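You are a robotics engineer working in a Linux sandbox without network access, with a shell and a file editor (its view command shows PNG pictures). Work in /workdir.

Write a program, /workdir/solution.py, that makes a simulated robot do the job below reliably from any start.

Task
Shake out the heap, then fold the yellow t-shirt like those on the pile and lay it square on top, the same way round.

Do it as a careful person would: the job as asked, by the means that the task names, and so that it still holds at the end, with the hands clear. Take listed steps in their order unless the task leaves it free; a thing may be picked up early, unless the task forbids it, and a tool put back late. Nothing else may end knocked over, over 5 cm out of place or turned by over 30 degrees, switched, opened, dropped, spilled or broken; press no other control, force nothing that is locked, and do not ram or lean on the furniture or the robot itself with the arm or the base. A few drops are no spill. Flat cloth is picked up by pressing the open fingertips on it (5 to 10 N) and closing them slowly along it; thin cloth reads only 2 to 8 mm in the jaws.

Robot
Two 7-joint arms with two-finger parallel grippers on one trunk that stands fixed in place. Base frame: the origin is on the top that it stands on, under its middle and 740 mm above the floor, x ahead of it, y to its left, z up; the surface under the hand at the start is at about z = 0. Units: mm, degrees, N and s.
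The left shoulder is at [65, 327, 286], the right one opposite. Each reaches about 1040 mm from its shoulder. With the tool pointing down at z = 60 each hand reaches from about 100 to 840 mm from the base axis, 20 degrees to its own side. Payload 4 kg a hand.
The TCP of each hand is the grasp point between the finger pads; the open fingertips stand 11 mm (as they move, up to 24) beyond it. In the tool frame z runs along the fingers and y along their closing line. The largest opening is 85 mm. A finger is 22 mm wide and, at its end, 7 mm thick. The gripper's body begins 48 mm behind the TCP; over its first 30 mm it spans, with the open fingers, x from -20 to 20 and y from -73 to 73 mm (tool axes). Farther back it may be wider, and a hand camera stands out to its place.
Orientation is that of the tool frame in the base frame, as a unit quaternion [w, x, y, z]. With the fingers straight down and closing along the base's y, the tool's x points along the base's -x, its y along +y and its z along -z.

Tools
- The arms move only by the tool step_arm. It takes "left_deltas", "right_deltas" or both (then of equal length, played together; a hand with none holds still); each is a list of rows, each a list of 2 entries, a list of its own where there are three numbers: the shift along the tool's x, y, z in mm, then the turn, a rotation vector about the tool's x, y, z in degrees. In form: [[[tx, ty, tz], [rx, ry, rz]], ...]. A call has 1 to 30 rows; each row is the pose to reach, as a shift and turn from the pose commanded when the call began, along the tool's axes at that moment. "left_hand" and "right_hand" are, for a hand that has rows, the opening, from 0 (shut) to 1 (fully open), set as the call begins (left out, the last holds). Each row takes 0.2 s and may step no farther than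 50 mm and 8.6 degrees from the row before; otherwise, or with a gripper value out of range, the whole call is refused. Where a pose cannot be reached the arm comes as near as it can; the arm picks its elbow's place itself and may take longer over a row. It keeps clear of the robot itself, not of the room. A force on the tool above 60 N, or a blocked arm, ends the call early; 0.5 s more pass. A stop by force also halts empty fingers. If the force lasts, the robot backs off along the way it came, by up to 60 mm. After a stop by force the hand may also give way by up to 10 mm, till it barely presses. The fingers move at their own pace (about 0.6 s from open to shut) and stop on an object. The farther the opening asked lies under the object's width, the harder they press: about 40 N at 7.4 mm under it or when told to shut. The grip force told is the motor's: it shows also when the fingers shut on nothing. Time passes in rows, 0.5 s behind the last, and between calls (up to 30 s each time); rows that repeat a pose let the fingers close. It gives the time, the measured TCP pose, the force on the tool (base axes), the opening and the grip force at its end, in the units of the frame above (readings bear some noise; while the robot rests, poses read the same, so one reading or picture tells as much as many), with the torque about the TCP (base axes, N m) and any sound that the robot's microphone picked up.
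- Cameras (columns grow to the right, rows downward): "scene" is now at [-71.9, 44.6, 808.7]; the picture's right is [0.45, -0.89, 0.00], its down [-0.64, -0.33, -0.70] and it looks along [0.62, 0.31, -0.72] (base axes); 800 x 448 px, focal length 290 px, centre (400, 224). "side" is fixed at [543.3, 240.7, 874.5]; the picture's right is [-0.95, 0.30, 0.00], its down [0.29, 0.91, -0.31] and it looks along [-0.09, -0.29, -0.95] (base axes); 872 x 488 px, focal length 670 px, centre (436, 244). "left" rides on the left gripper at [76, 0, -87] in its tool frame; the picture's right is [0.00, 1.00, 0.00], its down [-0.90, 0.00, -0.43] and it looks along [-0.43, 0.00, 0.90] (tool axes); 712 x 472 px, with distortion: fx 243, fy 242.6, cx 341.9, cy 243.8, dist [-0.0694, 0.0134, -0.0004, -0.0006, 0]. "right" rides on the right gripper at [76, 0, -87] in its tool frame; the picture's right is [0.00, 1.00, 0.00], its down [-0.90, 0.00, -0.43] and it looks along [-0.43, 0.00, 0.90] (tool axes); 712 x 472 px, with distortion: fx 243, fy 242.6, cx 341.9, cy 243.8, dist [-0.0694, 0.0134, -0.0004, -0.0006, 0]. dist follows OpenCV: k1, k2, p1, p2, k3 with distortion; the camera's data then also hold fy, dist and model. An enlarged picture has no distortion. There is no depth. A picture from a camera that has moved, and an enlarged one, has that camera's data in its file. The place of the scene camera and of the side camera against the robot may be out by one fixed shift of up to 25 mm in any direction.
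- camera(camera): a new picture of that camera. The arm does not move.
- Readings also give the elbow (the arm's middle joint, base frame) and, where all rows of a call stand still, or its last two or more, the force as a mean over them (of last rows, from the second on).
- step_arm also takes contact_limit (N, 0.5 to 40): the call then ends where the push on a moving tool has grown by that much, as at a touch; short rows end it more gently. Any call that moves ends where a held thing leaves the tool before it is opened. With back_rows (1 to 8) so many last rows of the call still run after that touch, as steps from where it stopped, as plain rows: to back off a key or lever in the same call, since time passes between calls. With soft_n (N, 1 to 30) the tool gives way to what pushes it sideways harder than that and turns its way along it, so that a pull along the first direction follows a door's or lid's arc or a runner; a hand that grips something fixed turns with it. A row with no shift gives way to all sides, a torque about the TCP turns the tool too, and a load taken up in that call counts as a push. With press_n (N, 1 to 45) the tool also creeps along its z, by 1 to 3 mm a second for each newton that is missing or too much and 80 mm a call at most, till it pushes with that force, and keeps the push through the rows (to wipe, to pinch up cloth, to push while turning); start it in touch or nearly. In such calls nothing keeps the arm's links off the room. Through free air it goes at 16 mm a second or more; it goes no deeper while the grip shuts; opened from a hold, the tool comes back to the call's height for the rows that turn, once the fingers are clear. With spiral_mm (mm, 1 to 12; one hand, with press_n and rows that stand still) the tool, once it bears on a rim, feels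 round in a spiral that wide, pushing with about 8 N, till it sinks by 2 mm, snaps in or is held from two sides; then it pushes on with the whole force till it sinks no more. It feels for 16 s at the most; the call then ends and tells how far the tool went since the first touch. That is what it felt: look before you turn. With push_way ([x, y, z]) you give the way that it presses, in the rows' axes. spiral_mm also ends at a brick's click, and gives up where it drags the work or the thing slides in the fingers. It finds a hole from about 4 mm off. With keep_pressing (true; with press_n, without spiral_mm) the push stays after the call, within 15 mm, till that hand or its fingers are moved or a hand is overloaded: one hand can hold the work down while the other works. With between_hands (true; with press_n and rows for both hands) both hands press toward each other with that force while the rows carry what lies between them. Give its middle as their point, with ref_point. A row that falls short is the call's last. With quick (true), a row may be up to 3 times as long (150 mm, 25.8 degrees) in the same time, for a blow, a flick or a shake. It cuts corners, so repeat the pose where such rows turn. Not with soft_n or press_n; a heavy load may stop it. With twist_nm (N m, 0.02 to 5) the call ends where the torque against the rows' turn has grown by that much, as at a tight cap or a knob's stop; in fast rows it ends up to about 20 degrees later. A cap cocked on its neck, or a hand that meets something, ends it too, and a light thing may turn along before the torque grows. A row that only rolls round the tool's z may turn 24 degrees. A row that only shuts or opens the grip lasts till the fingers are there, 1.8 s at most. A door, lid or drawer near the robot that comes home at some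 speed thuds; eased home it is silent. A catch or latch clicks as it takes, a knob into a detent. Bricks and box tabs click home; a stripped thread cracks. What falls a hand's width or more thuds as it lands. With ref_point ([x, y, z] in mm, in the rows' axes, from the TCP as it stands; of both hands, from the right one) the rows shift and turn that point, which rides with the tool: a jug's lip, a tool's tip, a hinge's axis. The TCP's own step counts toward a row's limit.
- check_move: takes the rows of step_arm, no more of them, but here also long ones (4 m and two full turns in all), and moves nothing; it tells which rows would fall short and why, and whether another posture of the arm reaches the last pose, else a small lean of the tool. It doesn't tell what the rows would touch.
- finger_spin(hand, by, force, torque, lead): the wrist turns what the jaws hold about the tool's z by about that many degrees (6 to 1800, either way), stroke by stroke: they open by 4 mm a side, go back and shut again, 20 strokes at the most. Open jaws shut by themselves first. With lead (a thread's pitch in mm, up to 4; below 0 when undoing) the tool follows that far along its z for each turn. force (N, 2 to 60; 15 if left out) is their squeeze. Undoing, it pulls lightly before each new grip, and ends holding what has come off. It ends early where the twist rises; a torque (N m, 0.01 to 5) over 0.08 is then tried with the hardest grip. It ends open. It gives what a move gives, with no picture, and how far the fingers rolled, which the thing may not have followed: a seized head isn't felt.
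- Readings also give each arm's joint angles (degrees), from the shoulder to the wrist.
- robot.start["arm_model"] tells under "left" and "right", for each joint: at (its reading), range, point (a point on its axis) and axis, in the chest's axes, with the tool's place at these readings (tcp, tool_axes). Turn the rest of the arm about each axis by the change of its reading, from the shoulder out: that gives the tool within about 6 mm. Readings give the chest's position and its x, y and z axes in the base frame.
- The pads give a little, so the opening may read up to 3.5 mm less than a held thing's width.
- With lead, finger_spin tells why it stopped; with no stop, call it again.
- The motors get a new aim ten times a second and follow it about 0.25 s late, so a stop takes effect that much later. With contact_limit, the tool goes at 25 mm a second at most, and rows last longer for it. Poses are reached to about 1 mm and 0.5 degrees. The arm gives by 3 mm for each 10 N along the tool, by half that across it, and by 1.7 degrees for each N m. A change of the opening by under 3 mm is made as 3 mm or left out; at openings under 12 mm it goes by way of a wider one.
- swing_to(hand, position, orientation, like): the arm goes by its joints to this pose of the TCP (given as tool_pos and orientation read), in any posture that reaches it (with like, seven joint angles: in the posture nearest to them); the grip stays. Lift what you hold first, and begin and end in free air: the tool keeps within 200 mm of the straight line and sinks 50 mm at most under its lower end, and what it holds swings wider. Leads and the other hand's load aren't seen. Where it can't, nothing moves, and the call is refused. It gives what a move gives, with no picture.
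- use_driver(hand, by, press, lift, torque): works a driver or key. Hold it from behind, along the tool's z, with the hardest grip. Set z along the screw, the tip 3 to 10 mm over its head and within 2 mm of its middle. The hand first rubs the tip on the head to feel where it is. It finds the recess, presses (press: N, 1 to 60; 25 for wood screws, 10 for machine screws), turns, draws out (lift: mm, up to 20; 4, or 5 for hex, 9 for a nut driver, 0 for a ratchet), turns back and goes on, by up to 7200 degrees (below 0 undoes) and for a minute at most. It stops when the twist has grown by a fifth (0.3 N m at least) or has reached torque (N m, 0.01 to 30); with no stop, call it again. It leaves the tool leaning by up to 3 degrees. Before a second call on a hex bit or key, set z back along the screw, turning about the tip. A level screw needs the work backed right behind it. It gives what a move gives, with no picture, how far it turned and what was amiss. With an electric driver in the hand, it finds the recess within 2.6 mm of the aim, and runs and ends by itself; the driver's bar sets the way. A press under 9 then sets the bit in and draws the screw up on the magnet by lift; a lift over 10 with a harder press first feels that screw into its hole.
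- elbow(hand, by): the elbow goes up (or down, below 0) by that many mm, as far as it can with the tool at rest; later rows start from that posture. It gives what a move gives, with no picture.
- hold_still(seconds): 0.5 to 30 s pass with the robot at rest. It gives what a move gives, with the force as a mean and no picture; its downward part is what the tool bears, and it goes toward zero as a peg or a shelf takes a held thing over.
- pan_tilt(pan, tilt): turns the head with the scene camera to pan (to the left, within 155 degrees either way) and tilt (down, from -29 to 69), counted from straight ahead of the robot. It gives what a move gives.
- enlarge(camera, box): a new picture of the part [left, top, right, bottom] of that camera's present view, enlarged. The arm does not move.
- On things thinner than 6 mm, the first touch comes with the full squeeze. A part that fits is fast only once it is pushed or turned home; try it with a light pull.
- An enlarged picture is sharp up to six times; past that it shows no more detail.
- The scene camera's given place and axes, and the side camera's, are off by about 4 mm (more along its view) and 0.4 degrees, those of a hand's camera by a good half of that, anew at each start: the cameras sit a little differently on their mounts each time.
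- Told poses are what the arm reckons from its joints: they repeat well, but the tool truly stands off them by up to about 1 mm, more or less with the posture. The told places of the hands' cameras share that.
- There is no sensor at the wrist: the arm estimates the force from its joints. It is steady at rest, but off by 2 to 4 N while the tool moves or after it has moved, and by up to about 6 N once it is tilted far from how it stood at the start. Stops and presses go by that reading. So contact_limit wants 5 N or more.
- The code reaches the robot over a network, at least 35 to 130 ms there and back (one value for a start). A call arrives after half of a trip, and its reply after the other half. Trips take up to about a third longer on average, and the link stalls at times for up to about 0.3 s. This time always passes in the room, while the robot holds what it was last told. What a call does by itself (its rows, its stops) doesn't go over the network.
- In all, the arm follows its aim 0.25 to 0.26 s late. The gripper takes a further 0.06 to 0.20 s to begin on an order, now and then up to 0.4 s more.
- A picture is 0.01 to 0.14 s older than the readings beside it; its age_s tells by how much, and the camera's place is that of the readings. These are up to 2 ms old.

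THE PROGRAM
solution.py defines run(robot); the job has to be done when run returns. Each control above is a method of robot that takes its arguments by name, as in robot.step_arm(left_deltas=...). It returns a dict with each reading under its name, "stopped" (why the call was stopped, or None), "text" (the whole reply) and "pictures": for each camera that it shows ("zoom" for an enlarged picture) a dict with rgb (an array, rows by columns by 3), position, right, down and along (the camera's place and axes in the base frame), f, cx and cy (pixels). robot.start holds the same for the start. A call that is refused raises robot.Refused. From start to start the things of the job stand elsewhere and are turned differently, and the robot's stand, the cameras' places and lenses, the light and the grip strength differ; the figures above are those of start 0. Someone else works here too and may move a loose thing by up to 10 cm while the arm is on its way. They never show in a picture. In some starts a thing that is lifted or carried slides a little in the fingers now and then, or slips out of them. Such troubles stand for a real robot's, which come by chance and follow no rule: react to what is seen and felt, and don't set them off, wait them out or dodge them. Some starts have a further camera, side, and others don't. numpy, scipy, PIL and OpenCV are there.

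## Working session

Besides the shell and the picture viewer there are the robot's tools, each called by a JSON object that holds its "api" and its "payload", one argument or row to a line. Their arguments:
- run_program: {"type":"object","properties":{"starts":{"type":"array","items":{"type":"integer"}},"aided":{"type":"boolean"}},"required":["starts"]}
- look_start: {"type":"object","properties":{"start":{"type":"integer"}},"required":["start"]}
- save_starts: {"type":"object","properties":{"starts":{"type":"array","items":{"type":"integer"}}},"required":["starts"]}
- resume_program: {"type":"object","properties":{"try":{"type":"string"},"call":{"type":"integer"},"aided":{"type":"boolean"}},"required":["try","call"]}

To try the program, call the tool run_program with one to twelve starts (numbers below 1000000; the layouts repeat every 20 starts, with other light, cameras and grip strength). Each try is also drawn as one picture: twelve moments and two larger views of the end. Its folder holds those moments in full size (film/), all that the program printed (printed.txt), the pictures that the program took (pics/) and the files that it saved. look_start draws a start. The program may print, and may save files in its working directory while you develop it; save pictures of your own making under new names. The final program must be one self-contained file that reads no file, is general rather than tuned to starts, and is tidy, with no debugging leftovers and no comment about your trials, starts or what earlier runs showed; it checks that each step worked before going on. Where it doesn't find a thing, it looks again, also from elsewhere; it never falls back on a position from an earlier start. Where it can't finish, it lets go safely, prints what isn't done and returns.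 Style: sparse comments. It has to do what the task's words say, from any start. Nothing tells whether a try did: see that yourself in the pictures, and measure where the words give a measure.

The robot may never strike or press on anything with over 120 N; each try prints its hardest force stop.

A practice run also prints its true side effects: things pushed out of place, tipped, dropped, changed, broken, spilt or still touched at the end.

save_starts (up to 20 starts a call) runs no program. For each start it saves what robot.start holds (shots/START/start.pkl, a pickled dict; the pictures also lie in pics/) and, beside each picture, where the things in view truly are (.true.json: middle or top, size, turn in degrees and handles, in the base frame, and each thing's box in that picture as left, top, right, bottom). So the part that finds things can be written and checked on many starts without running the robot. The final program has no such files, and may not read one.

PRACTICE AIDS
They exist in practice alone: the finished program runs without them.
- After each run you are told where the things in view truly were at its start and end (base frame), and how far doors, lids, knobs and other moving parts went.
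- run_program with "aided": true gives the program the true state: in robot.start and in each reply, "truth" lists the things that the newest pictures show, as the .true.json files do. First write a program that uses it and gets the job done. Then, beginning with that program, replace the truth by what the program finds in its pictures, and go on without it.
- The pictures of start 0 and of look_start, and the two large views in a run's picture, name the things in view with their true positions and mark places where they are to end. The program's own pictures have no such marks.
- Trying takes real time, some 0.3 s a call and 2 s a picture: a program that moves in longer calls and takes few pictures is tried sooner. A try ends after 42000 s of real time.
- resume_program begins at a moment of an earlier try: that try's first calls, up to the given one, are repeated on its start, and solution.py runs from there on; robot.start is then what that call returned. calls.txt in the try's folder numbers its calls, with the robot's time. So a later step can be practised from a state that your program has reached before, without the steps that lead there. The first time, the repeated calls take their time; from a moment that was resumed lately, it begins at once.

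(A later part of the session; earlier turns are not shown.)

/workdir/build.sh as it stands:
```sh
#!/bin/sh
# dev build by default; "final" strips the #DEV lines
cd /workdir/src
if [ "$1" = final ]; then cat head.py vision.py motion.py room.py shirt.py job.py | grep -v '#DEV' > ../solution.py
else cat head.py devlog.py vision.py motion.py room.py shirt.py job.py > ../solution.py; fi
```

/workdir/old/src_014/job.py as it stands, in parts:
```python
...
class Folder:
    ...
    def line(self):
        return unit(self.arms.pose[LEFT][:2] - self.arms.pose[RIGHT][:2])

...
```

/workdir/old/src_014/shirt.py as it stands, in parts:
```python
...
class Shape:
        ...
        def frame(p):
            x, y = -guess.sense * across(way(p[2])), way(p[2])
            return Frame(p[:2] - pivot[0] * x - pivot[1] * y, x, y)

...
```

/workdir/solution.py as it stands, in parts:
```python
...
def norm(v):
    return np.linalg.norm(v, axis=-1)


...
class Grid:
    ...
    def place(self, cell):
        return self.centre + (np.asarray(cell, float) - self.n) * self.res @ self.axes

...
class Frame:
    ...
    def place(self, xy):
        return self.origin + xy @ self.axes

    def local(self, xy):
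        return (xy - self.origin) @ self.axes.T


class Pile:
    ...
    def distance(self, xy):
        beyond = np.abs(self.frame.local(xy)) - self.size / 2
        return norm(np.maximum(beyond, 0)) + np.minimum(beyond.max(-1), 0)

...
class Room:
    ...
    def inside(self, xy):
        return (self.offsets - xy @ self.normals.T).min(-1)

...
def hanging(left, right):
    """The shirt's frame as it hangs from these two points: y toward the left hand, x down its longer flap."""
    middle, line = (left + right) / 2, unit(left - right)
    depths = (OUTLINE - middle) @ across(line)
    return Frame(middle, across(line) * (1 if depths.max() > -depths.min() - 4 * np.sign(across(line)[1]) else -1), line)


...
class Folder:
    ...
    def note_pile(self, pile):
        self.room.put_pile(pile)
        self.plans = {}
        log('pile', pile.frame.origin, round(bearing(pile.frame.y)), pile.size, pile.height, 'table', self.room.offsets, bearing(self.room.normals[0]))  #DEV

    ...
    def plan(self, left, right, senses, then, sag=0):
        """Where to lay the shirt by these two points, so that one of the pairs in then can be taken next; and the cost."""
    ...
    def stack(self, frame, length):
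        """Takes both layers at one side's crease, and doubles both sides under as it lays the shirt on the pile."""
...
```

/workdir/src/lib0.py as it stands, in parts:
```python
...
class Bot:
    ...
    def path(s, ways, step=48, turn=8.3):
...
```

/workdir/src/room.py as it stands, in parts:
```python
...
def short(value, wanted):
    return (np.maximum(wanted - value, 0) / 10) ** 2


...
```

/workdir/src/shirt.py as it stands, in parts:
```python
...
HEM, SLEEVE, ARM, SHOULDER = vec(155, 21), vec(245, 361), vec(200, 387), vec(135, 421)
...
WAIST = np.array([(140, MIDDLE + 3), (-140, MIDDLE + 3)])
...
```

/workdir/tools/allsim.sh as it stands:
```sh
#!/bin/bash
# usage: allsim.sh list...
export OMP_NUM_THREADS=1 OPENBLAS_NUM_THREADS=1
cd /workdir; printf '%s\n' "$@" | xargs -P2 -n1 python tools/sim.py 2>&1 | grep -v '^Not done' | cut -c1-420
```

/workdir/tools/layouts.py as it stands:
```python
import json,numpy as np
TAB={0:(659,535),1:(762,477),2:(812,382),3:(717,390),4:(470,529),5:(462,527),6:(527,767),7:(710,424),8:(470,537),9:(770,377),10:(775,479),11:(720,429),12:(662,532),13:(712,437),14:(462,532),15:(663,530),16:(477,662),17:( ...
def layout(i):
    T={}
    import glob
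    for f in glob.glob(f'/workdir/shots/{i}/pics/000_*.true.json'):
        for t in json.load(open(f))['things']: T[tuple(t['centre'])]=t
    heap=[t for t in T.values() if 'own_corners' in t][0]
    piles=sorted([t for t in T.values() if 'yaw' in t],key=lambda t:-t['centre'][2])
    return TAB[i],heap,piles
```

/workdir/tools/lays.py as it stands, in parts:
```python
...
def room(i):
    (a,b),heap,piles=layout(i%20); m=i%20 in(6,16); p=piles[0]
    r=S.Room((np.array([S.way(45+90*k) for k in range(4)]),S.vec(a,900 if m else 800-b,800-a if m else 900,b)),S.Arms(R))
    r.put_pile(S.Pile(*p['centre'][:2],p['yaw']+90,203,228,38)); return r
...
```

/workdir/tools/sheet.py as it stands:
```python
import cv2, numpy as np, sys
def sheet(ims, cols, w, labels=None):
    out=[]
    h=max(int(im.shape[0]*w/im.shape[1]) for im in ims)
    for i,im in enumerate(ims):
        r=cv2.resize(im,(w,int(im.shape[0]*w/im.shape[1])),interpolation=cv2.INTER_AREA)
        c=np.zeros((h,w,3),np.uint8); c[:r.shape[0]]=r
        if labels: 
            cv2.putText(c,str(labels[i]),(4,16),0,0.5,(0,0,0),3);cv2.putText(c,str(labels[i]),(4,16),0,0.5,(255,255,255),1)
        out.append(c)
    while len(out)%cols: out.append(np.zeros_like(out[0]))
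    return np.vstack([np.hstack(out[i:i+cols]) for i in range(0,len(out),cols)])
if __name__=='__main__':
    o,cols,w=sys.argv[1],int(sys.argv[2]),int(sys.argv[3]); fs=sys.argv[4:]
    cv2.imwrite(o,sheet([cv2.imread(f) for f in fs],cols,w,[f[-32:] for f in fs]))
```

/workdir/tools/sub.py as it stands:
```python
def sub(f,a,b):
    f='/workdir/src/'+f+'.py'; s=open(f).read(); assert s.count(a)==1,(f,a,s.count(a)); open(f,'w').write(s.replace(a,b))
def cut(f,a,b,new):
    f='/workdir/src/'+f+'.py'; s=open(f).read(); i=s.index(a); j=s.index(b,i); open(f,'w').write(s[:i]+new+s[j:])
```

```bash
cd /workdir && python - <<'E'
import sys; sys.path.insert(0,'tools')
from sub import sub
sub('room',".1 * short(beside, 0) + .5 * short(posts, 0)",".3 * short(beside, 10) + .5 * short(posts, 0)")
E
./build.sh && tools/allsim.sh 16 6 4 5 8 14 17 3; grep -v '^  #' /tmp/m16/log.txt | cut -c1-220 | head -50; cat tools/plans.py | head -60
```

```text
6 DONE t 176 cpu 11 gap 51 sw 120 [] [(29, '\nright fast 42'), (30, '\nright fast 33'), (138, '\nleft fast 19')]
16 DONE t 171 cpu 12 gap 48 sw 86 [] [(86, '\nright fast 20')]
4 DONE t 172 cpu 12 gap 33 sw 65 [] [(31, '\nright fast 23'), (158, '\nrow 2 close: arms 272 mast -4')]
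5 DONE t 276 cpu 16 gap 28 sw 133 [] [(31, '\nright fast 25'), (121, '\nright fast 19'), (124, '\nright fast 27'), (252, '\nrow 14 close: arms 67 mast -15'), (254, '\nrow 0 close: arms 77 mast -6'), (261, '\nrow 3 close: arms 316 mast -4'), (275, '\nleft fast 20')]
8 DONE t 207 cpu 13 gap 22 sw 160 [] [(30, '\nright fast 19')]
14 DONE t 178 cpu 11 gap 38 sw 78 [] [(30, '\nright fast 19'), (155, '\nrow 10 close: arms 73 mast -10'), (155, '\nrow 0 close: arms 70 mast -11'), (157, '\nrow 0 close: arms 70 mast -36'), (159, '\nrow 0 close: arms 216 mast -4'), (162, '\nrow 0 close: arms 322 mast -11'), (177, '\nleft fast 21')]
17 DONE t 175 cpu 11 gap 30 sw 152 [] [(30, '\nright fast 18'), (152, '\nleft fast 19\nrow 16 close: arms 74 mast -8'), (152, '\nrow 0 close: arms 71 mast -8'), (154, '\nrow 0 close: arms 71 mast -36\nleft fast 23'), (156, '\nrow 0 close: arms 215 mast -13'), (159, '\nrow 0 close: arms 322 mast -16'), (165, '\nrow 3 close: arms 328 mast
3 DONE t 177 cpu 11 gap 51 sw 52 [] [(25, '\nright fast 19')]
pile [ 447. -184.] 48 [201. 229.] 36.0 table [476. 440. 322. 664.] 45.0
      mock miss right [ 590. -211.  450.]
felt [ 447. -184.   41.] [0. 0. 0.]
      mock grip right [-99. 116.] 1 face -1.0
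plan tail right right 0.5 [ 510. -190.] -130
   sight 1 [ 327. -408.]
      mock grip right [252. 360.] 1 face 1.0
plan tail right left 1.0 [480. 260.] -130
   sight 2 [351. 107.]
      mock grip left [-161.   20.] 1 face 1.0
plan ends right 36.4 [190. 140.] -10 1.0
span 503
   sight 3 [348. 112.]
   ink 4318
shirt fit 0.97 [153.  19.] [-237.  370.] up True [200. 387.] [135. 421.] [-135.  421.] [155.  21.]e [-237.  370.]right
   ink 4318
   pairs 34.1[200. 387.][-237.  370.]1 34.2[135. 421.][-237.  370.]1 36.2[200. 387.][-135.  421.]1 44.8[155.  21.][200. 387.]1 57.9[200. 387.][-237.  370.]0
      mock grip left [-198.  385.] 10 face 1.0
span 445
   sight 4 [ 487. -200.]
   ink 3365
shirt fit 0.96 [200. 387.] [-237.  370.] up True [155.  21.] [-155.   21.] [155.  75.] [-155.   75.]
   ink 3365
   waist [0.0, 0.0, 1.0, 1.0, 0.0, 0.0, 0.64] [ -1. 304.]
   halve 0.2 4.7 6.0
      mock grip left [-143.  242.] 6 face 1.0
      mock grip right [143. 242.] 8 face 1.0
span 280
pile now [ 447. -184.] 48.0 [201. 229.] 36.0
   sight 5 [364. 134.]
   ink 4164
   neck 0.0
   halved [323.  23.] 70 length 242 skew 0 mark 55.0 [0.0, 0.0, 0.083, 0.0, -0.0]
   stack 8.6 side 1 gap 38 [291. 241.   0.  85.   1.  11.] [232.  77.   0. -91.   0.   5.] | [ 585. -203.  253.   63.    7.  -18.] [ 473. -336.  253. -113.    5.    6.] | [438. -71.  61.  63.  -5.  -6.] [ 322. -200.   61
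      mock grip left [-110.  440.] 10 face 1.0
      mock grip right [-110.  264.] 9 face 1.0
stack [0. 2.] -0.1 [200. 234.] 56.0 mark [  1. -61.] out 1
import sys,time,numpy as np,cv2; sys.path[:0]=['/workdir','/workdir/tools']
import solution as S
from lays import room,R
from sheet import sheet
import os; os.chdir('/tmp'); S.log=lambda *a:None
class Stop(Exception): pass
ims=[]; H=dict(hem=S.HEM,sleeve=S.SLEEVE,shoulder=S.SHOULDER); M=np.array([-1,1]); k=.27
for i in map(int,sys.argv[2:] or range(20)):
  F=S.Folder(R); F.room=room(i); F.note_pile(F.room.pile); P=F.room.pile
  px=lambda p:np.round(np.c_[170-np.atleast_2d(p)[:,1]*k,260-np.atleast_2d(p)[:,0]*k]).astype(np.int32)
  g=np.stack(np.meshgrid(np.arange(340),np.arange(280)),-1); xy=np.dstack([(260-g[...,1])/k,(170-g[...,0])/k]); row=[]
  for mode in sys.argv[1]:
    im=np.full((280,340,3),60,np.uint8); im[F.room.inside(xy)>0]=230; im[P.distance(xy)<0]=(40,190,240)
    cv2.line(im,*map(tuple,px([P.frame(0,0),P.frame(0,115)])),(0,0,0),2)
    for b in(*F.room.bases.values(),(0,0)): cv2.circle(im,tuple(px(b)[0]),12,(90,90,90),-1)
    txt=mode; W=S.WAIST; then=[(W[0],W[1]),(W[1],W[0])]
    def draw(l,r,c,f,col):
        global txt
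        txt+=f' {c:.0f}'
        if f:
            o=S.hanging(l,r).local(S.OUTLINE); o[:,0]=abs(o[:,0])-19; cv2.polylines(im,[px(f.place(o))],True,col,1)
            for s,cc in((1,(0,160,0)),(-1,(160,0,160))): cv2.circle(im,tuple(px(f(0,s*S.norm(l-r)/2))[0]),3,cc,-1)
    if mode=='e':
        place=F.room.place; got=[]
        def spy(*a,**k): r=place(*a,**k); got.append(r); raise Stop
        F.room.place=spy
        try: F.spread_by_ends()
        except Stop: draw(H['sleeve'],H['sleeve']*M,*got[-1],(0,0,255))
        for h,col in(('left',(0,160,0)),('right',(160,0,160))):
            F.gripping={h}
            try: F.take_tail(620)
            except Stop: c,f=got[-1]; txt+=f' {h[0]}{c:.0f}'; cv2.arrowedLine(im,*map(tuple,px([f(0,0),f(0,470)])),col,1,tipLength=.05)
        del F.room.place
    elif mode=='w':
      for sense,col in((1,(0,0,255)),(-1,(255,0,0))):
        l,r=W; fs=sense*S.hanging(l,r).sense; best=[]
        for side in(1,-1):
            sp=F.crease(S.Frame(S.vec(0,S.MIDDLE),S.vec(1,0),S.vec(0,1)),side*fs,S.SIDE_CREASE); c,f=F.plan(l,r,sense,[(sp['left'],sp['right'])]); best.append((c+F.tuck_cost(side),c,f,side))
        _,c,f,side=min(best,key=lambda b:b[0]); draw(l,r,c,f,col); txt+='+-'[side<0]
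      txt+=f' t{F.tuck_cost(1):.0f},{F.tuck_cost(-1):.0f}'
    else:
        l,r={'s':(H['sleeve'],H['sleeve']*M),'h':(H['hem'],H['hem']*M),'o':(H['shoulder'],H['shoulder']*M),'d':(H['hem'],H['sleeve']),'D':(H['sleeve'],H['hem'])}[mode]
        for sense,col in((1,(0,0,255)),(-1,(255,0,0))): draw(l,r,*F.plan(l,r,sense,then),col)
    cv2.putText(im,f'{i}: '+txt,(4,18),0,.55,(255,255,255),2); ims.append(im); row.append(txt)
  print(i,row)
cv2.imwrite('/workdir/v/plans.png',sheet(ims[:30],5,340))
```

```bash
cd /workdir && cat tools/lays.py | head -30; cat > tools/plans2.py <<'E'
import sys,time,numpy as np,cv2; sys.path[:0]=['/workdir','/workdir/tools']
import solution as S
from lays import room,R
from sheet import sheet
import os; os.chdir('/tmp'); S.log=lambda *a:None
ims=[]; M=np.array([-1,1]); k=.27
for i in map(int,sys.argv[1:] or range(20)):
  F=S.Folder(R); F.room=room(i); F.note_pile(F.room.pile); P=F.room.pile
  px=lambda p:np.round(np.c_[170-np.atleast_2d(p)[:,1]*k*.9,260-np.atleast_2d(p)[:,0]*k*.9]).astype(np.int32)
  g=np.stack(np.meshgrid(np.arange(340),np.arange(280)),-1); xy=np.dstack([(260-g[...,1])/k/.9,(170-g[...,0])/k/.9])
  im=np.full((280,340,3),60,np.uint8); im[F.room.inside(xy)>0]=230; im[P.distance(xy)<0]=(40,190,240)
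  cv2.line(im,*map(tuple,px([P.frame(0,0),P.frame(0,115)])),(0,0,0),2)
  for b in(*F.room.bases.values(),(0,0)): cv2.circle(im,tuple(px(b)[0]),12,(90,90,90),-1)
  W=S.WAIST; then=[(W[0],W[1]),(W[1],W[0])]; txt=''
  def draw(l,r,c,f,col):
      global txt
      txt+=f' {c:.0f}'
      if f:
          o=S.hanging(l,r).local(S.OUTLINE); o[:,0]=abs(o[:,0])-19; cv2.polylines(im,[px(f.place(o))],True,col,1)
          for s,cc in((1,(0,160,0)),(-1,(160,0,160))): cv2.circle(im,tuple(px(f(0,s*S.norm(l-r)/2))[0]),3,cc,-1)
  l,r=S.ARM,S.ARM*M
  draw(l,r,*F.plan(l,r,[1,-1],then),(0,0,255))
  l,r=S.HEM*M,S.SLEEVE
  draw(l,r,*F.plan(l,r,(1,-1),[[S.ARM*M,r]],sag=50),(255,0,0))
  cv2.putText(im,f'{i}: '+txt,(4,18),0,.55,(255,255,255),2); ims.append(im)
cv2.imwrite('/workdir/v/plans.png',sheet(ims[:30],5,340))
E
python tools/plans2.py
```

```text
"real lays as test cases: (name, pics, room, frame, span, truth)"
import sys,re,glob,pickle,ast,numpy as np; sys.path[:0]=['/workdir','/workdir/tools']
import solution as S
from tops import pic
from layouts import layout
class R: start=pickle.load(open('/workdir/shots/0/start.pkl','rb'))
def room(i):
    (a,b),heap,piles=layout(i%20); m=i%20 in(6,16); p=piles[0]
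    r=S.Room((np.array([S.way(45+90*k) for k in range(4)]),S.vec(a,900 if m else 800-b,800-a if m else 900,b)),S.Arms(R))
    r.put_pile(S.Pile(*p['centre'][:2],p['yaw']+90,203,228,38)); return r
def old():
    out=[]
    for i,prs in {12:[(67,68),(105,106)],4:[(65,66),(104,105)],2:[(66,67),(104,105)],7:[(66,67),(105,106)],18:[(84,85),(121,122)],0:[(67,68),(93,94)]}.items():
        L=open(f'/workdir/runs/007_start{i}/log.txt').read().split('\n'); cases=[]
        for k,l in enumerate(L):
            if 'shirt fit' in l:
                lay=[x for x in L[:k] if re.search(r'/lay \d',x)][-2:]; tr=[x for x in L[:k] if 'truth' in x][-1]
                (l0,r0),(l1,r1)=[[np.array(v.split(),float) for v in re.findall(r' [LR]\[([^\]]*)\]',x)] for x in lay]
                y=S.unit((l1-r1)[:2]); x=S.across(y); x*=np.sign(x@(l0+r0-l1-r1)[:2])
                a,b=re.search(r'truth (\[\[.*?\]\]) (\[.*?\])',tr).groups()
                cases.append((S.Frame((l1+r1)[:2]/2,x,y),S.norm((l1-r1)[:2]),np.array(ast.literal_eval(a)+[ast.literal_eval(b)],float)))
        for pr,(f,sp,t) in zip(prs,cases): out.append((f'{i}:{pr[0]}',[pic(f'007_start{i}',n) for n in pr],room(i),f,sp,t))
    return out
```

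View /workdir/v/plans.png

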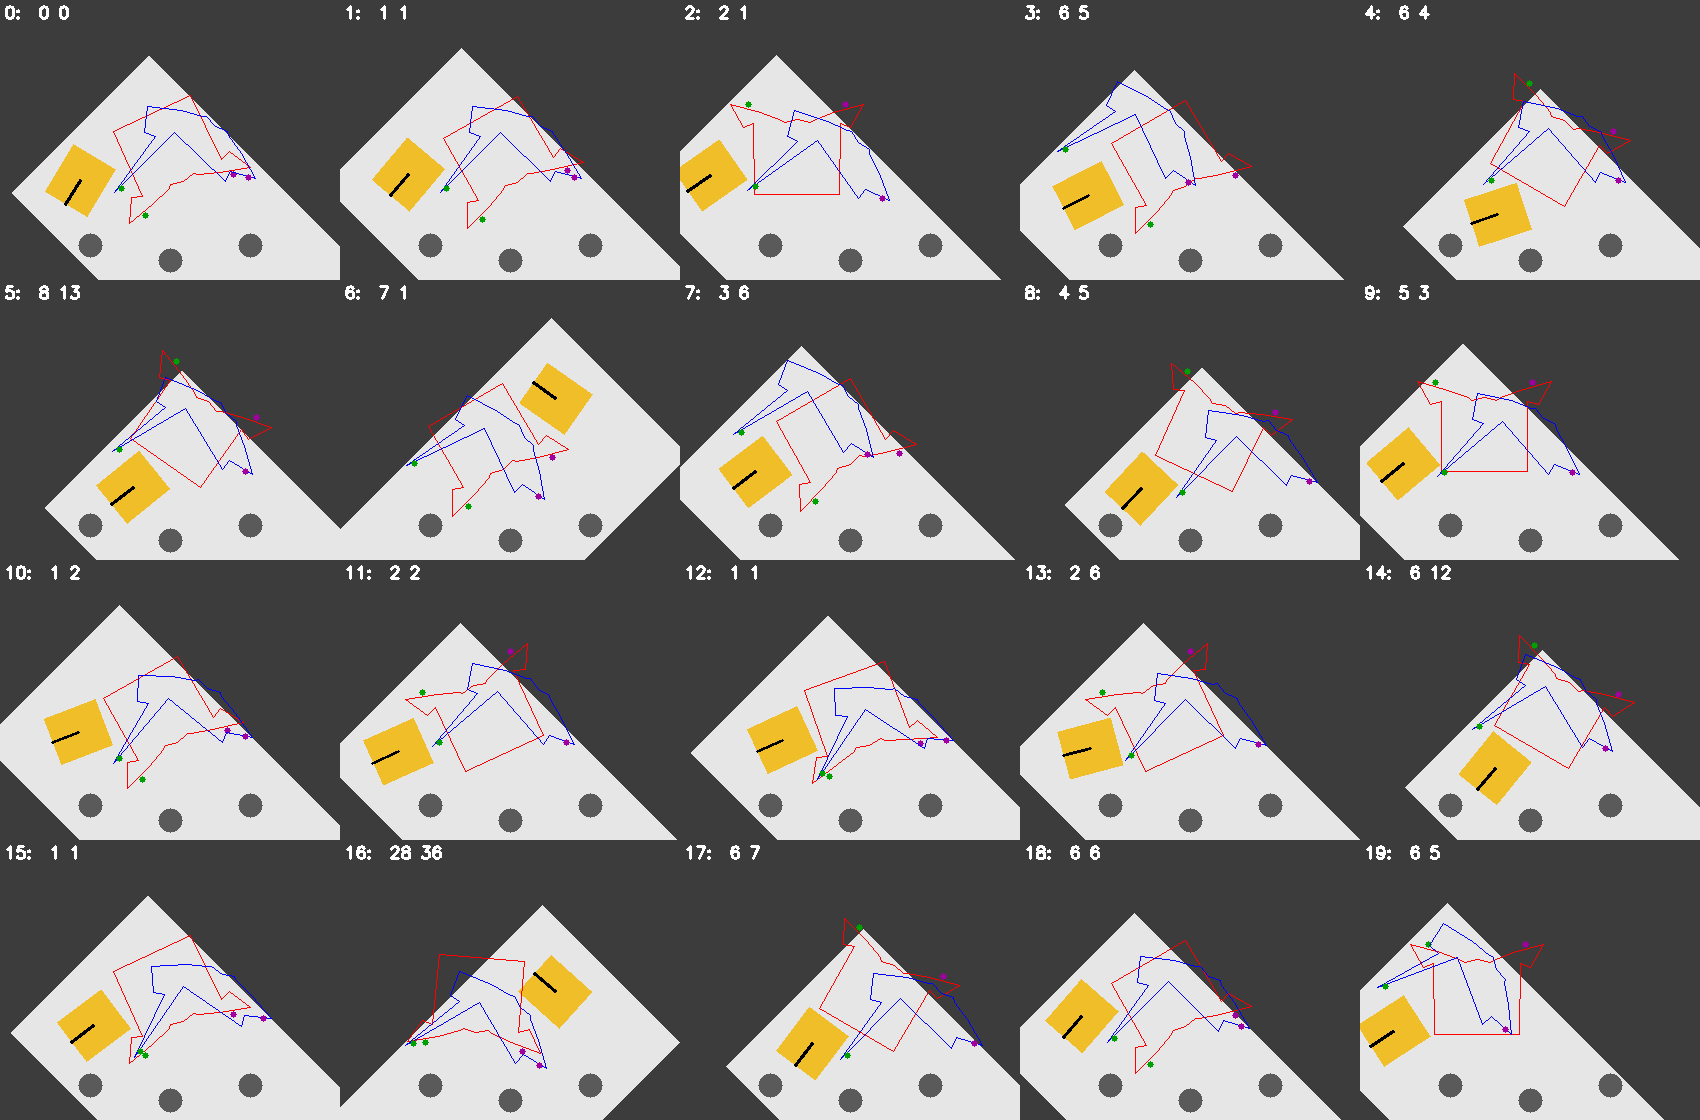

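```bash
cd /workdir && grep -h "^pile \[" runs/*_start136/log.txt runs/*_start16/log.txt runs/*_start36/log.txt runs/*_start206/log.txt 2>/dev/null| cut -c1-200; python - <<'E'
import sys; sys.path.insert(0,'tools')
from sub import sub
sub('room',".3 * short(beside, 10) + .5 * short(posts, 0)","short(beside, 5) + .5 * short(posts, 0)")
E
./build.sh && tools/allsim.sh 16 6;  grep -v '^  #' /tmp/m16/log.txt | cut -c1-220 | head -50; grep -v '^  #' runs/014_start136/log.txt | cut -c1-200 | head -40
```

```text
pile [ 448. -186.] 48 [199. 224.] 36.0 table [470. 644. 328. 662.] 45.0
pile [ 448. -186.] 47 [199. 224.] 36.0 table [470. 644. 328. 662.] 45.0
pile [ 583. -189.] 54 [201. 226.] 30.0 table [520. 684. 280. 758.] 45.0
6 DONE t 176 cpu 11 gap 51 sw 120 [] [(29, '\nright fast 42'), (30, '\nright fast 33'), (138, '\nleft fast 19')]
16 no t 403 cpu 25 gap 23 sw 81 [] [(122, '\nleft fast 19'), (138, '\nright fast 20'), (140, '\nright fast 19'), (355, '\nleft fast 19'), (362, '\nright fast 20'), (372, '\nleft fast 19'), (402, '\nright fast 19')]
pile [ 447. -184.] 48 [201. 229.] 36.0 table [476. 440. 322. 664.] 45.0
      mock miss right [ 590. -211.  450.]
felt [ 447. -184.   41.] [0. 0. 0.]
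      mock grip right [-99. 116.] 1 face -1.0
plan tail right right 0.5 [ 510. -190.] -130
   sight 1 [ 327. -408.]
      mock grip right [252. 360.] 1 face 1.0
plan tail right left 1.0 [480. 260.] -130
   sight 2 [351. 107.]
      mock grip left [-161.   20.] 1 face 1.0
plan ends right 36.4 [190. 140.] -10 1.0
span 503
   sight 3 [348. 112.]
   ink 4318
shirt fit 0.97 [153.  19.] [-237.  370.] up True [200. 387.] [135. 421.] [-135.  421.] [155.  21.]e [-237.  370.]right
   ink 4318
   pairs 54.5[200. 387.][-237.  370.]1 60.6[135. 421.][-237.  370.]1 64.4[200. 387.][-135.  421.]1 71.8[155.  21.][200. 387.]1 85.8[200. 387.][-237.  370.]0
plan tail right left 1.7 [440. 280.] -125
   sight 4 [325. 116.]
      mock grip left [-161.   20.] 1 face 1.0
plan ends right 38.4 [190. 140.] -10 1.0
span 503
   sight 5 [348. 112.]
   ink 4316
shirt fit 0.97 [153.  19.] [-237.  370.] up True [200. 387.] [135. 421.] [-135.  421.] [155.  21.]e [-237.  370.]right
   ink 4316
   pairs 55.7[200. 387.][-237.  370.]1 61.9[135. 421.][-237.  370.]1 65.3[200. 387.][-135.  421.]1 73.5[155.  21.][200. 387.]1 87.3[200. 387.][-237.  370.]0
      mock grip left [-198.  385.] 9 face 1.0
plan tail left right 5.1 [ 270. -170.] 95
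   sight 6 [253.  29.]
      mock grip right [161.  20.] 1 face 1.0
plan ends left 13.6 [230. 140.] -5 1.0
span 502
   sight 7 [389. 126.]
   ink 4293
shirt fit 0.97 [195. 394.] [-159.   43.] up True [-245.  361.] [-135.  421.] [195. 394.]left [-155.   21.]e
   ink 4293
   pairs 67.4[195. 394.][-245.  361.]1 69.6[195. 394.][-135.  421.]1 69.9[-245.  361.][-155.   21.]1 88.4[-245.  361.][-155.   21.]0 93.2[195. 394.][-245.  361.]0
plan tail left right 6.5 [ 250. -180.] 90
   sight 8 [250.  20.]
      mock grip right [161.  20.] 1 face 1.0
plan ends left 12.9 [230. 140.] -10 1.0
span 502
   sight 9 [388. 112.]
   ink 4365
shirt fit 0.97 [195. 394.] [-159.   43.] up True [-245.  361.] [-135.  421.] [195. 394.]left [-155.   21.]e
   ink 4365
   pairs 68.2[195. 394.][-245.  361.]1 69.0[195. 394.][-135.  421.]1 72.6[-245.  361.][-155.   21.]1 87.3[-245.  361.][-155.   21.]0 91.7[195. 394.][-245.  361.]0
      mock grip left [242. 363.] 9 face 1.0
plan tail left right 4.5 [ 250. -180.] 90
   TRUE PILE [([447.0, -184.0], -42.0)]
pile [ 448. -186.] 47 [199. 224.] 36.0 table [470. 644. 328. 662.] 45.0
felt [ 450. -186.   40.] [-0. -0.  2.]
   sight 1 [267. 126.]
   sight 2 [254.  -1.]
plan ends 4.1 [ 210. -270.] 0 1.0
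span 530
   sight 3 [ 370. -270.]
   ink 275
shirt fit 0.87 [219. 379.] [-135.   19.] up True [-245.  361.] [-195.  390.] [135. 421.] [219. 379.]left [-155.   21.]e
   waist [False, False] [0.29, 0.0, 0.0, 0.0, 1.0, 0.62, 0.0, 0.24]
   pairs 17.4[219. 379.][-245.  361.]1 30.5[219. 379.][-195.  390.]1 31.7[219. 379.][-245.  361.]0 32.5[135. 421.][-245.  361.]1 43.1[135. 421.][-245.  361.]0
span 494
   sight 4 [516. -38.]
   ink 132
shirt fit 0.91 [219. 379.] [-243.  352.] up False [155.  21.]
   waist [True, True] [0.15, 0.02, 0.02, 1.0, 0.0, 0.0, 1.0, 0.26]
   pairs
   sight 5 [254.  -1.]
plan ends 4.1 [ 210. -270.] 0 1.0
span 530
   sight 6 [ 370. -270.]
   ink 956
shirt fit 0.85 [153.  19.] [-243.  352.] up True [135. 421.] [153.  19.]left [-245.  361.]e
   waist [False, False] [0.24, 0.01, 0.0, 0.43, 0.0, 0.21, 1.0, 0.95]
   pairs 65.1[135. 421.][-245.  361.]1 75.8[135. 421.][-245.  361.]0 171.8[-245.  361.][135. 421.]1 184.6[-245.  361.][135. 421.]0
LOST the cloth could not be pinched
   sight 7 [ 309. -293.]
   sight 8 [254.  -1.]
plan ends 4.1 [ 210. -270.] 0 1.0
span 530
   sight 9 [ 370. -270.]
   ink 934
```

```bash
cd /workdir && grep -n "440\|900" tools/sim.py | head; python - <<'E'
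import sys; sys.path.insert(0,'tools')
from sub import sub
sub('job',"        return options[0][1:] if options and options[0][0] < 45 else None",
"""        at_best, _ = self.plan(ARM, ARM * [-1, 1], (1, -1), [WAIST, WAIST[::-1]])
        return options[0][1:] if options and options[0][0] < at_best + 40 else None""")
E
sed -n 1,200p tools/sim.py
```

```text
10:        s.N=np.array([S.way(45+90*k) for k in range(4)]); s.o=S.vec(a,900 if m else 800-b,800-a if m else 900,b)
"Kinematic robot + geometric cloth + renderer: for logic and reach tests only."
import sys,numpy as np,cv2,inspect; sys.path[:0]=['/workdir','/workdir/tools']
import solution as S
from mock import Mock,Refused,Rot
from layouts import layout
class Sim(Mock):
    def __init__(s,i,slips=()):
        super().__init__(i%20); s.rng=np.random.default_rng(i); s.slips=list(slips); s.start.pop('truth')
        (a,b),heap,piles=layout(i%20); m=i%20 in(6,16)
        s.N=np.array([S.way(45+90*k) for k in range(4)]); s.o=S.vec(a,900 if m else 800-b,800-a if m else 900,b)
        p=piles[0]; s.pile=S.Pile(*p['centre'][:2],p['yaw']+90,202,230,36); s.top=41
        r=11.; gx,gy=np.meshgrid(np.arange(-26,26),np.arange(0,44)); cells=[(x,y) for x,y in zip(gx.ravel(),gy.ravel()) if cv2.pointPolygonTest(S.OUTLINE.astype(np.float32),(float((x+.5)*r),float((y+.5)*r)),False)>0]
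        idx={}; s.Q=np.array([[idx.setdefault((x+i_,y+j),len(idx)) for i_,j in((0,0),(1,0),(1,1),(0,1))] for x,y in cells])
        s.M=np.array(list(idx),float)*r; c=s.M[s.Q].mean(1); s.ink=(np.abs(c[:,0])<45)&(c[:,1]>255)&(c[:,1]<345)&(np.arange(len(c))%2==0)
        ang=s.rng.uniform(0,6.3); R=np.array([[np.cos(ang),np.sin(ang)],[-np.sin(ang),np.cos(ang)]]); P=(s.M-s.rng.uniform((-100,120),(100,350)))@R
        tri=lambda v,w:np.abs((v+w)%(4*w)-2*w)-w
        Z=tri(P,95); Z*=(np.abs(Z).max(1)/(S.norm(Z)+1e-6)*(.85+.25*np.sin(3*np.arctan2(Z[:,1],Z[:,0]))))[:,None]; s.X=np.c_[Z+heap['centre'][:2],np.full(len(P),30.)]; s.layer=s.rng.random(len(P)); s.held={}; s.heap=True; s.film=[]; s.chain=None; s.face=1; s.packet=False; s.done=False
        s.base={c:s.start['pictures'][c] for c in('scene','left','right')}; s.rays={}; s.mingap=999; s.maxsw=0
    def tipframe(s,h):
        p,R,_,_=s.A[h].fk(s.q[h]); return p+R[:,2]*24,R
    def cloth(s):
        if not s.held or s.packet: return
        hs=[h for h in S.HANDS if h in s.held]; t=np.array([s.tipframe(h)[0] for h in hs]); m=np.array([s.held[h] for h in hs]); head=t.mean(0)
        if s.chain is None:
            if t[:,2].min()<115: return
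            if len(hs)==1:
                d=s.M-m[0]; s.r=S.norm(d); tail=s.r.argmax()
                if abs(m[0,0])>200 and s.rng.random()<.25: tail=S.norm(s.M-(-np.sign(m[0,0])*275,371)).argmin()
                s.r=np.minimum(s.r,s.r[tail]-.3*S.norm(s.M-s.M[tail])).clip(0); b=d@S.across(S.unit(d[tail])); s.lat=55*np.sin(b/90)*np.minimum(1,(s.r[tail]+20-s.r)/110)*np.minimum(1,s.r/150+.1); s.flap=np.ones(len(d)); s.r*=.97
            else:
                hung=S.hanging(*m); x,y=hung.local(s.M).T; s.r=np.abs(x)-19; s.lat=y; s.flap=np.sign(x+1e-6); s.sense=hung.sense
            away=S.unit((s.X[s.r.argmax()]-head)[:2]); s.chain=head+np.arange(0,s.r.max()+20,10)[:,None]*S.vec(away,0)
        C=s.chain; old=C[0].copy()
        for k in np.linspace(0,1,8)[1:]:
            C[0]=old+(head-old)*k
            for j in range(1,len(C)):
                z=max(C[j-1,2]-10,2); h=np.sqrt(max(100-(C[j-1,2]-z)**2,0)); v=C[j,:2]-C[j-1,:2]
                if S.norm(v)<1e-3: v=(old-head)[:2]+1e-6
                if len(hs)==2: n=S.across(S.unit((t[0]-t[1])[:2])); v=n*(np.sign(v@n) or 1)
                C[j]=S.vec(C[j-1,:2]+S.unit(v)*h,z)
        if len(hs)==2 and head[2]<60:
            n=S.across(S.unit((t[0]-t[1])[:2])); n*=np.sign((C[-1]-head)[:2]@n); C[:]=S.vec(head[:2],2)+np.arange(len(C))[:,None]*10*S.vec(n,0)
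        tr=S.unit((C[-1]-C[0])[:2]+1e-6); U=S.unit((t[0]-t[1])[:2]) if len(hs)==2 else S.across(tr)
        s.X=np.stack([np.interp(s.r,np.arange(len(C))*10,C[:,j]) for j in range(3)],1)+s.lat[:,None]*S.vec(U,0)+np.minimum(s.r,0)[:,None]*S.vec(tr,0); s.heap=False
        s.layer=s.flap*(s.sense*np.sign(S.across(tr)@U)*s.face) if len(hs)==2 else s.rng.random(len(s.M))
    def close(s,h,w):
        t,R=s.tipframe(h); loc=(s.X-t)@R
        ids=np.flatnonzero((np.abs(loc[:,0])<13)&(np.abs(loc[:,1])<w/2+2)&(loc[:,2]<(70 if s.heap else 16))&(loc[:,2]>-30))
        if not len(ids): s.w[h]=0.; S.log('      mock miss',h,t); return
        s.packet='stack' in [f.function for f in inspect.stack()]
        ids=ids[s.layer[ids]>=s.layer[ids].max()-1e-6]; n=ids[S.norm(loc[ids,:2]).argmin()]
        s.held[h]=S.vec(s.rng.choice([-1,1])*s.rng.uniform(20,100),s.rng.uniform(60,160)) if s.heap else s.M[n]; s.w[h]=4.; s.chain=None
        P=s.X[s.Q[(s.Q==n).any(1)][0]]; s.face=np.sign(np.cross(P[2]-P[0],P[3]-P[1])[2]) or 1
        if 'take_tail' in [f.function for f in inspect.stack()]:
            c=S.OUTLINE[S.norm(S.OUTLINE-s.held[h]).argmin()]; s.held[h]=c+S.unit(S.vec(0,238)-c)*25
        S.log('      mock grip',h,s.held[h],len(ids),'face',s.face)
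    def drop(s,h):
        if s.held.pop(h,None) is None: return
        s.chain=None
        if s.packet:
            s.packet=False; s.held={}; t=s.tipframe(h)[0]; tri=lambda v,w:np.abs((v-w)%(4*w)-2*w)-w
            if s.pile.distance(t[:2])<30 and t[2]<100: s.X=np.c_[s.pile.frame.place(np.c_[tri(s.M[:,0],103),np.abs(s.M[:,1]-238)-119]),np.full(len(s.M),56.)]; s.layer=(s.M[:,1]>238)+2.*(np.abs(s.M[:,0])<103); s.done=True; s.top=63
        elif not s.held and s.X[:,2].max()>20:
            z=s.X[:,2]; s.X[:,:2]+=np.c_[np.sin(z/37),np.cos(z/29)]*np.minimum(z-2,45)[:,None]; s.X[:,2]=np.minimum(z,12)
    def taut(s):
        if len(s.held)<2 or s.packet: return -1e9
        return S.norm(s.tipframe('left')[0]-s.tipframe('right')[0])-S.norm(s.held['left']-s.held['right'])
    def elbow(s,hand,by):
        a=s.A[hand]; q=s.q[hand]; p,R,P,_=a.fk(q); z0=P[3][2]
        for _ in range(60):
            t,M,P,A=a.fk(q); n=np.linalg.svd(np.vstack([np.cross(A,t-P).T,300*A.T]))[2][-1]
            c=[a.ik(p,Rot.from_matrix(R),q+k*.04*n) for k in(1,-1)]; c=[x for x,e in c if e<1.5]
            best=max(c+[q],key=lambda x:a.fk(x)[2][3][2])
            if best is q or a.fk(best)[2][3][2]>z0+by: break
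            q=best
        s.t+=1+np.degrees(np.abs(q-s.q[hand])).max()/40; s.q[hand]=q; return s.read()
    def step_arm(s,**kw):
        hs=[h for h in s.A if h+'_deltas' in kw]; n=len(kw[hs[0]+'_deltas']); assert 1<=n<=30
        k=3 if kw.get('quick') else 1; txt=''; stop=None
        assert not(kw.get('quick') and ('press_n' in kw or 'contact_limit' in kw))
        base={h:s.A[h].fk(s.q[h])[:2] for h in hs}; prev={h:(np.zeros(3),Rot.identity()) for h in hs}; shut=[]
        for h in s.A:
            if h+'_hand' in kw:
                assert h in hs and 0<=kw[h+'_hand']<=1
                if kw[h+'_hand']==0: shut.append(h)
                else: s.w[h]=85*kw[h+'_hand']; s.drop(h)
        for h in shut:
            if h not in s.held: s.close(h,s.w[h])
        for i in range(n):
            dt=.2
            for h in hs:
                t,r=kw[h+'_deltas'][i]; t=np.array(t); r=Rot.from_rotvec(r,degrees=True); d=np.linalg.norm(t-prev[h][0])
                if d>50*k or np.degrees((prev[h][1].inv()*r).magnitude())>8.6*k: s.bad.append((round(s.t),'REFUSED')); raise Refused(f'row {i} {d} {np.degrees((prev[h][1].inv()*r).magnitude())}')
                if 'contact_limit' in kw: dt=max(dt,d/25)
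                prev[h]=(t,r); p,R=base[h]; q0=s.q[h].copy()
                q,e=s.A[h].ik(p+R@t,Rot.from_matrix(R)*r,q0); dq=np.degrees(np.abs(q-q0)).max(); dt=max(dt,dq/60); s.q[h]=q; s.maxsw=max(s.maxsw,abs(np.degrees(q[2])))
                if dq>18 and 'fast' not in txt: txt+=f'\n{h} fast {dq:.0f}'
                if e>3 and 'short' not in txt: txt+=f'\n{h} short row {i} by {e:.0f} q {np.degrees(q).round()}'
                tip=s.tipframe(h)[0]
                if s.pile.distance(tip[:2])<14 and tip[2]<40 or tip[2]<-6: txt+=f'\n{h} HITS at {tip}'
            s.cloth(); s.t+=dt
            d,m=s.sep(); s.mingap=min(s.mingap,d)
            if (d<0 or m<0) and 'close' not in txt: txt+=f'\nrow {i} close: arms {d:.0f} mast {m:.0f}'
            if 'contact_limit' in kw and s.taut()>-5: stop='touch'; break
            if 'contact_limit' in kw and len(hs)==1 and not s.held and s.w[hs[0]]==0 and s.pile.distance(s.tipframe(hs[0])[0][:2])<0 and s.tipframe(hs[0])[0][2]<41:
                h=hs[0]; p,R=s.A[h].fk(s.q[h])[:2]; s.q[h],_=s.A[h].ik(S.vec(p[:2],65),Rot.from_matrix(R),s.q[h]); stop='touch'; txt=''; break
            if s.taut()>60: txt+=f'\nTORN {s.taut():.0f}'; s.drop('left'); s.w['left']=0.
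            if s.slips and s.t>s.slips[0] and s.held: s.slips.pop(0); h=s.rng.choice(list(s.held)); s.drop(h); s.w[h]=0.; stop='left the tool'; break
        if txt: s.bad.append((round(s.t),txt))
        s.t+=.5; L=s.read(txt); L['stopped']=stop
        return L
    def render(s,pic,cam):
        H,W=pic['rgb'].shape[:2]
        if cam not in s.rays:
            uv=np.stack(np.meshgrid(np.arange(W)+.5,np.arange(H)+.5),-1).reshape(-1,1,2).astype(np.float32)
            K=np.array([[pic['f'],0,pic['cx']],[0,pic.get('fy',pic['f']),pic['cy']],[0,0,1]]); s.rays[cam]=cv2.undistortPoints(uv,K,np.array([0]*5 if pic.get('dist') is None else pic['dist'],float)).reshape(H,W,2)
        r=s.rays[cam]; C=np.array(pic['position']); D=r[...,:1]*pic['right']+r[...,1:]*pic['down']+pic['along']; at=lambda z:C[:2]+D[...,:2]*((z-C[2])/np.minimum(D[...,2:],-1e-3))
        im=np.where(((s.o-at(0)@s.N.T).min(-1)>0)[...,None],[200,203,200],s.rng.normal(0,12,(H,W,1))+[150,125,130]).clip(0,255).astype(np.uint8)
        for z in(8,22,36): im[s.pile.distance(at(z))<0]=(235,175,40)
        l=s.pile.frame.local(at(36)); im[(S.norm(l-(0,-50))<32)&(np.sin(l[...,0]/3)>0)]=(150,140,100)
        u,v=S.project(pic,s.X); P=s.X[s.Q]; nrm=np.cross(P[:,2]-P[:,0],P[:,3]-P[:,1]); front=((C-P[:,0])*nrm).sum(1)>0
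        for j in np.argsort(np.maximum(P[:,:,2].mean(1)-14,0)*1e3+s.layer[s.Q].mean(1)):
            q=s.Q[j]
            if u[q].min()<-2000: continue
            cv2.fillConvexPoly(im,(np.c_[u[q]-.5,v[q]-.5]*8).astype(np.int32),(130,130,110) if front[j] and s.ink[j] else (240,180,42) if front[j] else (236,176,40),8,3)
        im[S.covered(pic)>0]=30; return cv2.GaussianBlur(im,(0,0),.7)
    def camera(s,camera):
        pic=dict(s.base[camera])
        for k in('position','right','down','along'): pic[k]=np.array(pic[k],float)
        if camera!='scene':
            p,R,_,_=s.A[camera].fk(s.q[camera]); pic.update(position=p+R@[76,0,-87],right=R@[0,1,0],down=R@[-.903,0,-.43],along=R@[-.43,0,.903])
        pic['rgb']=s.render(pic,camera)
        if not s.film or s.film[-1][0]!=round(s.t):
            top=dict(position=S.vec(380,100,1500),right=S.vec(0,-1,0),down=S.vec(-1,0,0),along=S.vec(0,0,-1),f=380,cx=150,cy=130,rgb=np.zeros((260,300,3),np.uint8)); s.film.append((round(s.t),s.render(top,'top')[...,::-1]))
        return {'pictures':{camera:pic},'text':''}
if __name__=='__main__':
    import os,traceback,time; from sheet import sheet
    cv2.setNumThreads(1)
    for a in sys.argv[1:]:
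        i,*slips=map(int,a.split(',')); os.makedirs(f'/tmp/m{i}',exist_ok=True); os.chdir(f'/tmp/m{i}'); S.LOGFILE=None; S.DUMPS[0]=0; S.SNAP=False; m=Sim(i,slips); t0=time.time()
        try: S.run(m)
        except Exception: traceback.print_exc(limit=-4)
        cv2.imwrite('film.png',sheet([f for _,f in m.film],6,300,[t for t,_ in m.film]))
        print(i,'DONE' if m.done else 'no','t',round(m.t),'cpu',round(time.time()-t0),'gap',round(m.mingap),'sw',round(m.maxsw),[x.strip() for x in open('log.txt') if 'LOST' in x],str(m.bad)[:300],flush=True)
```

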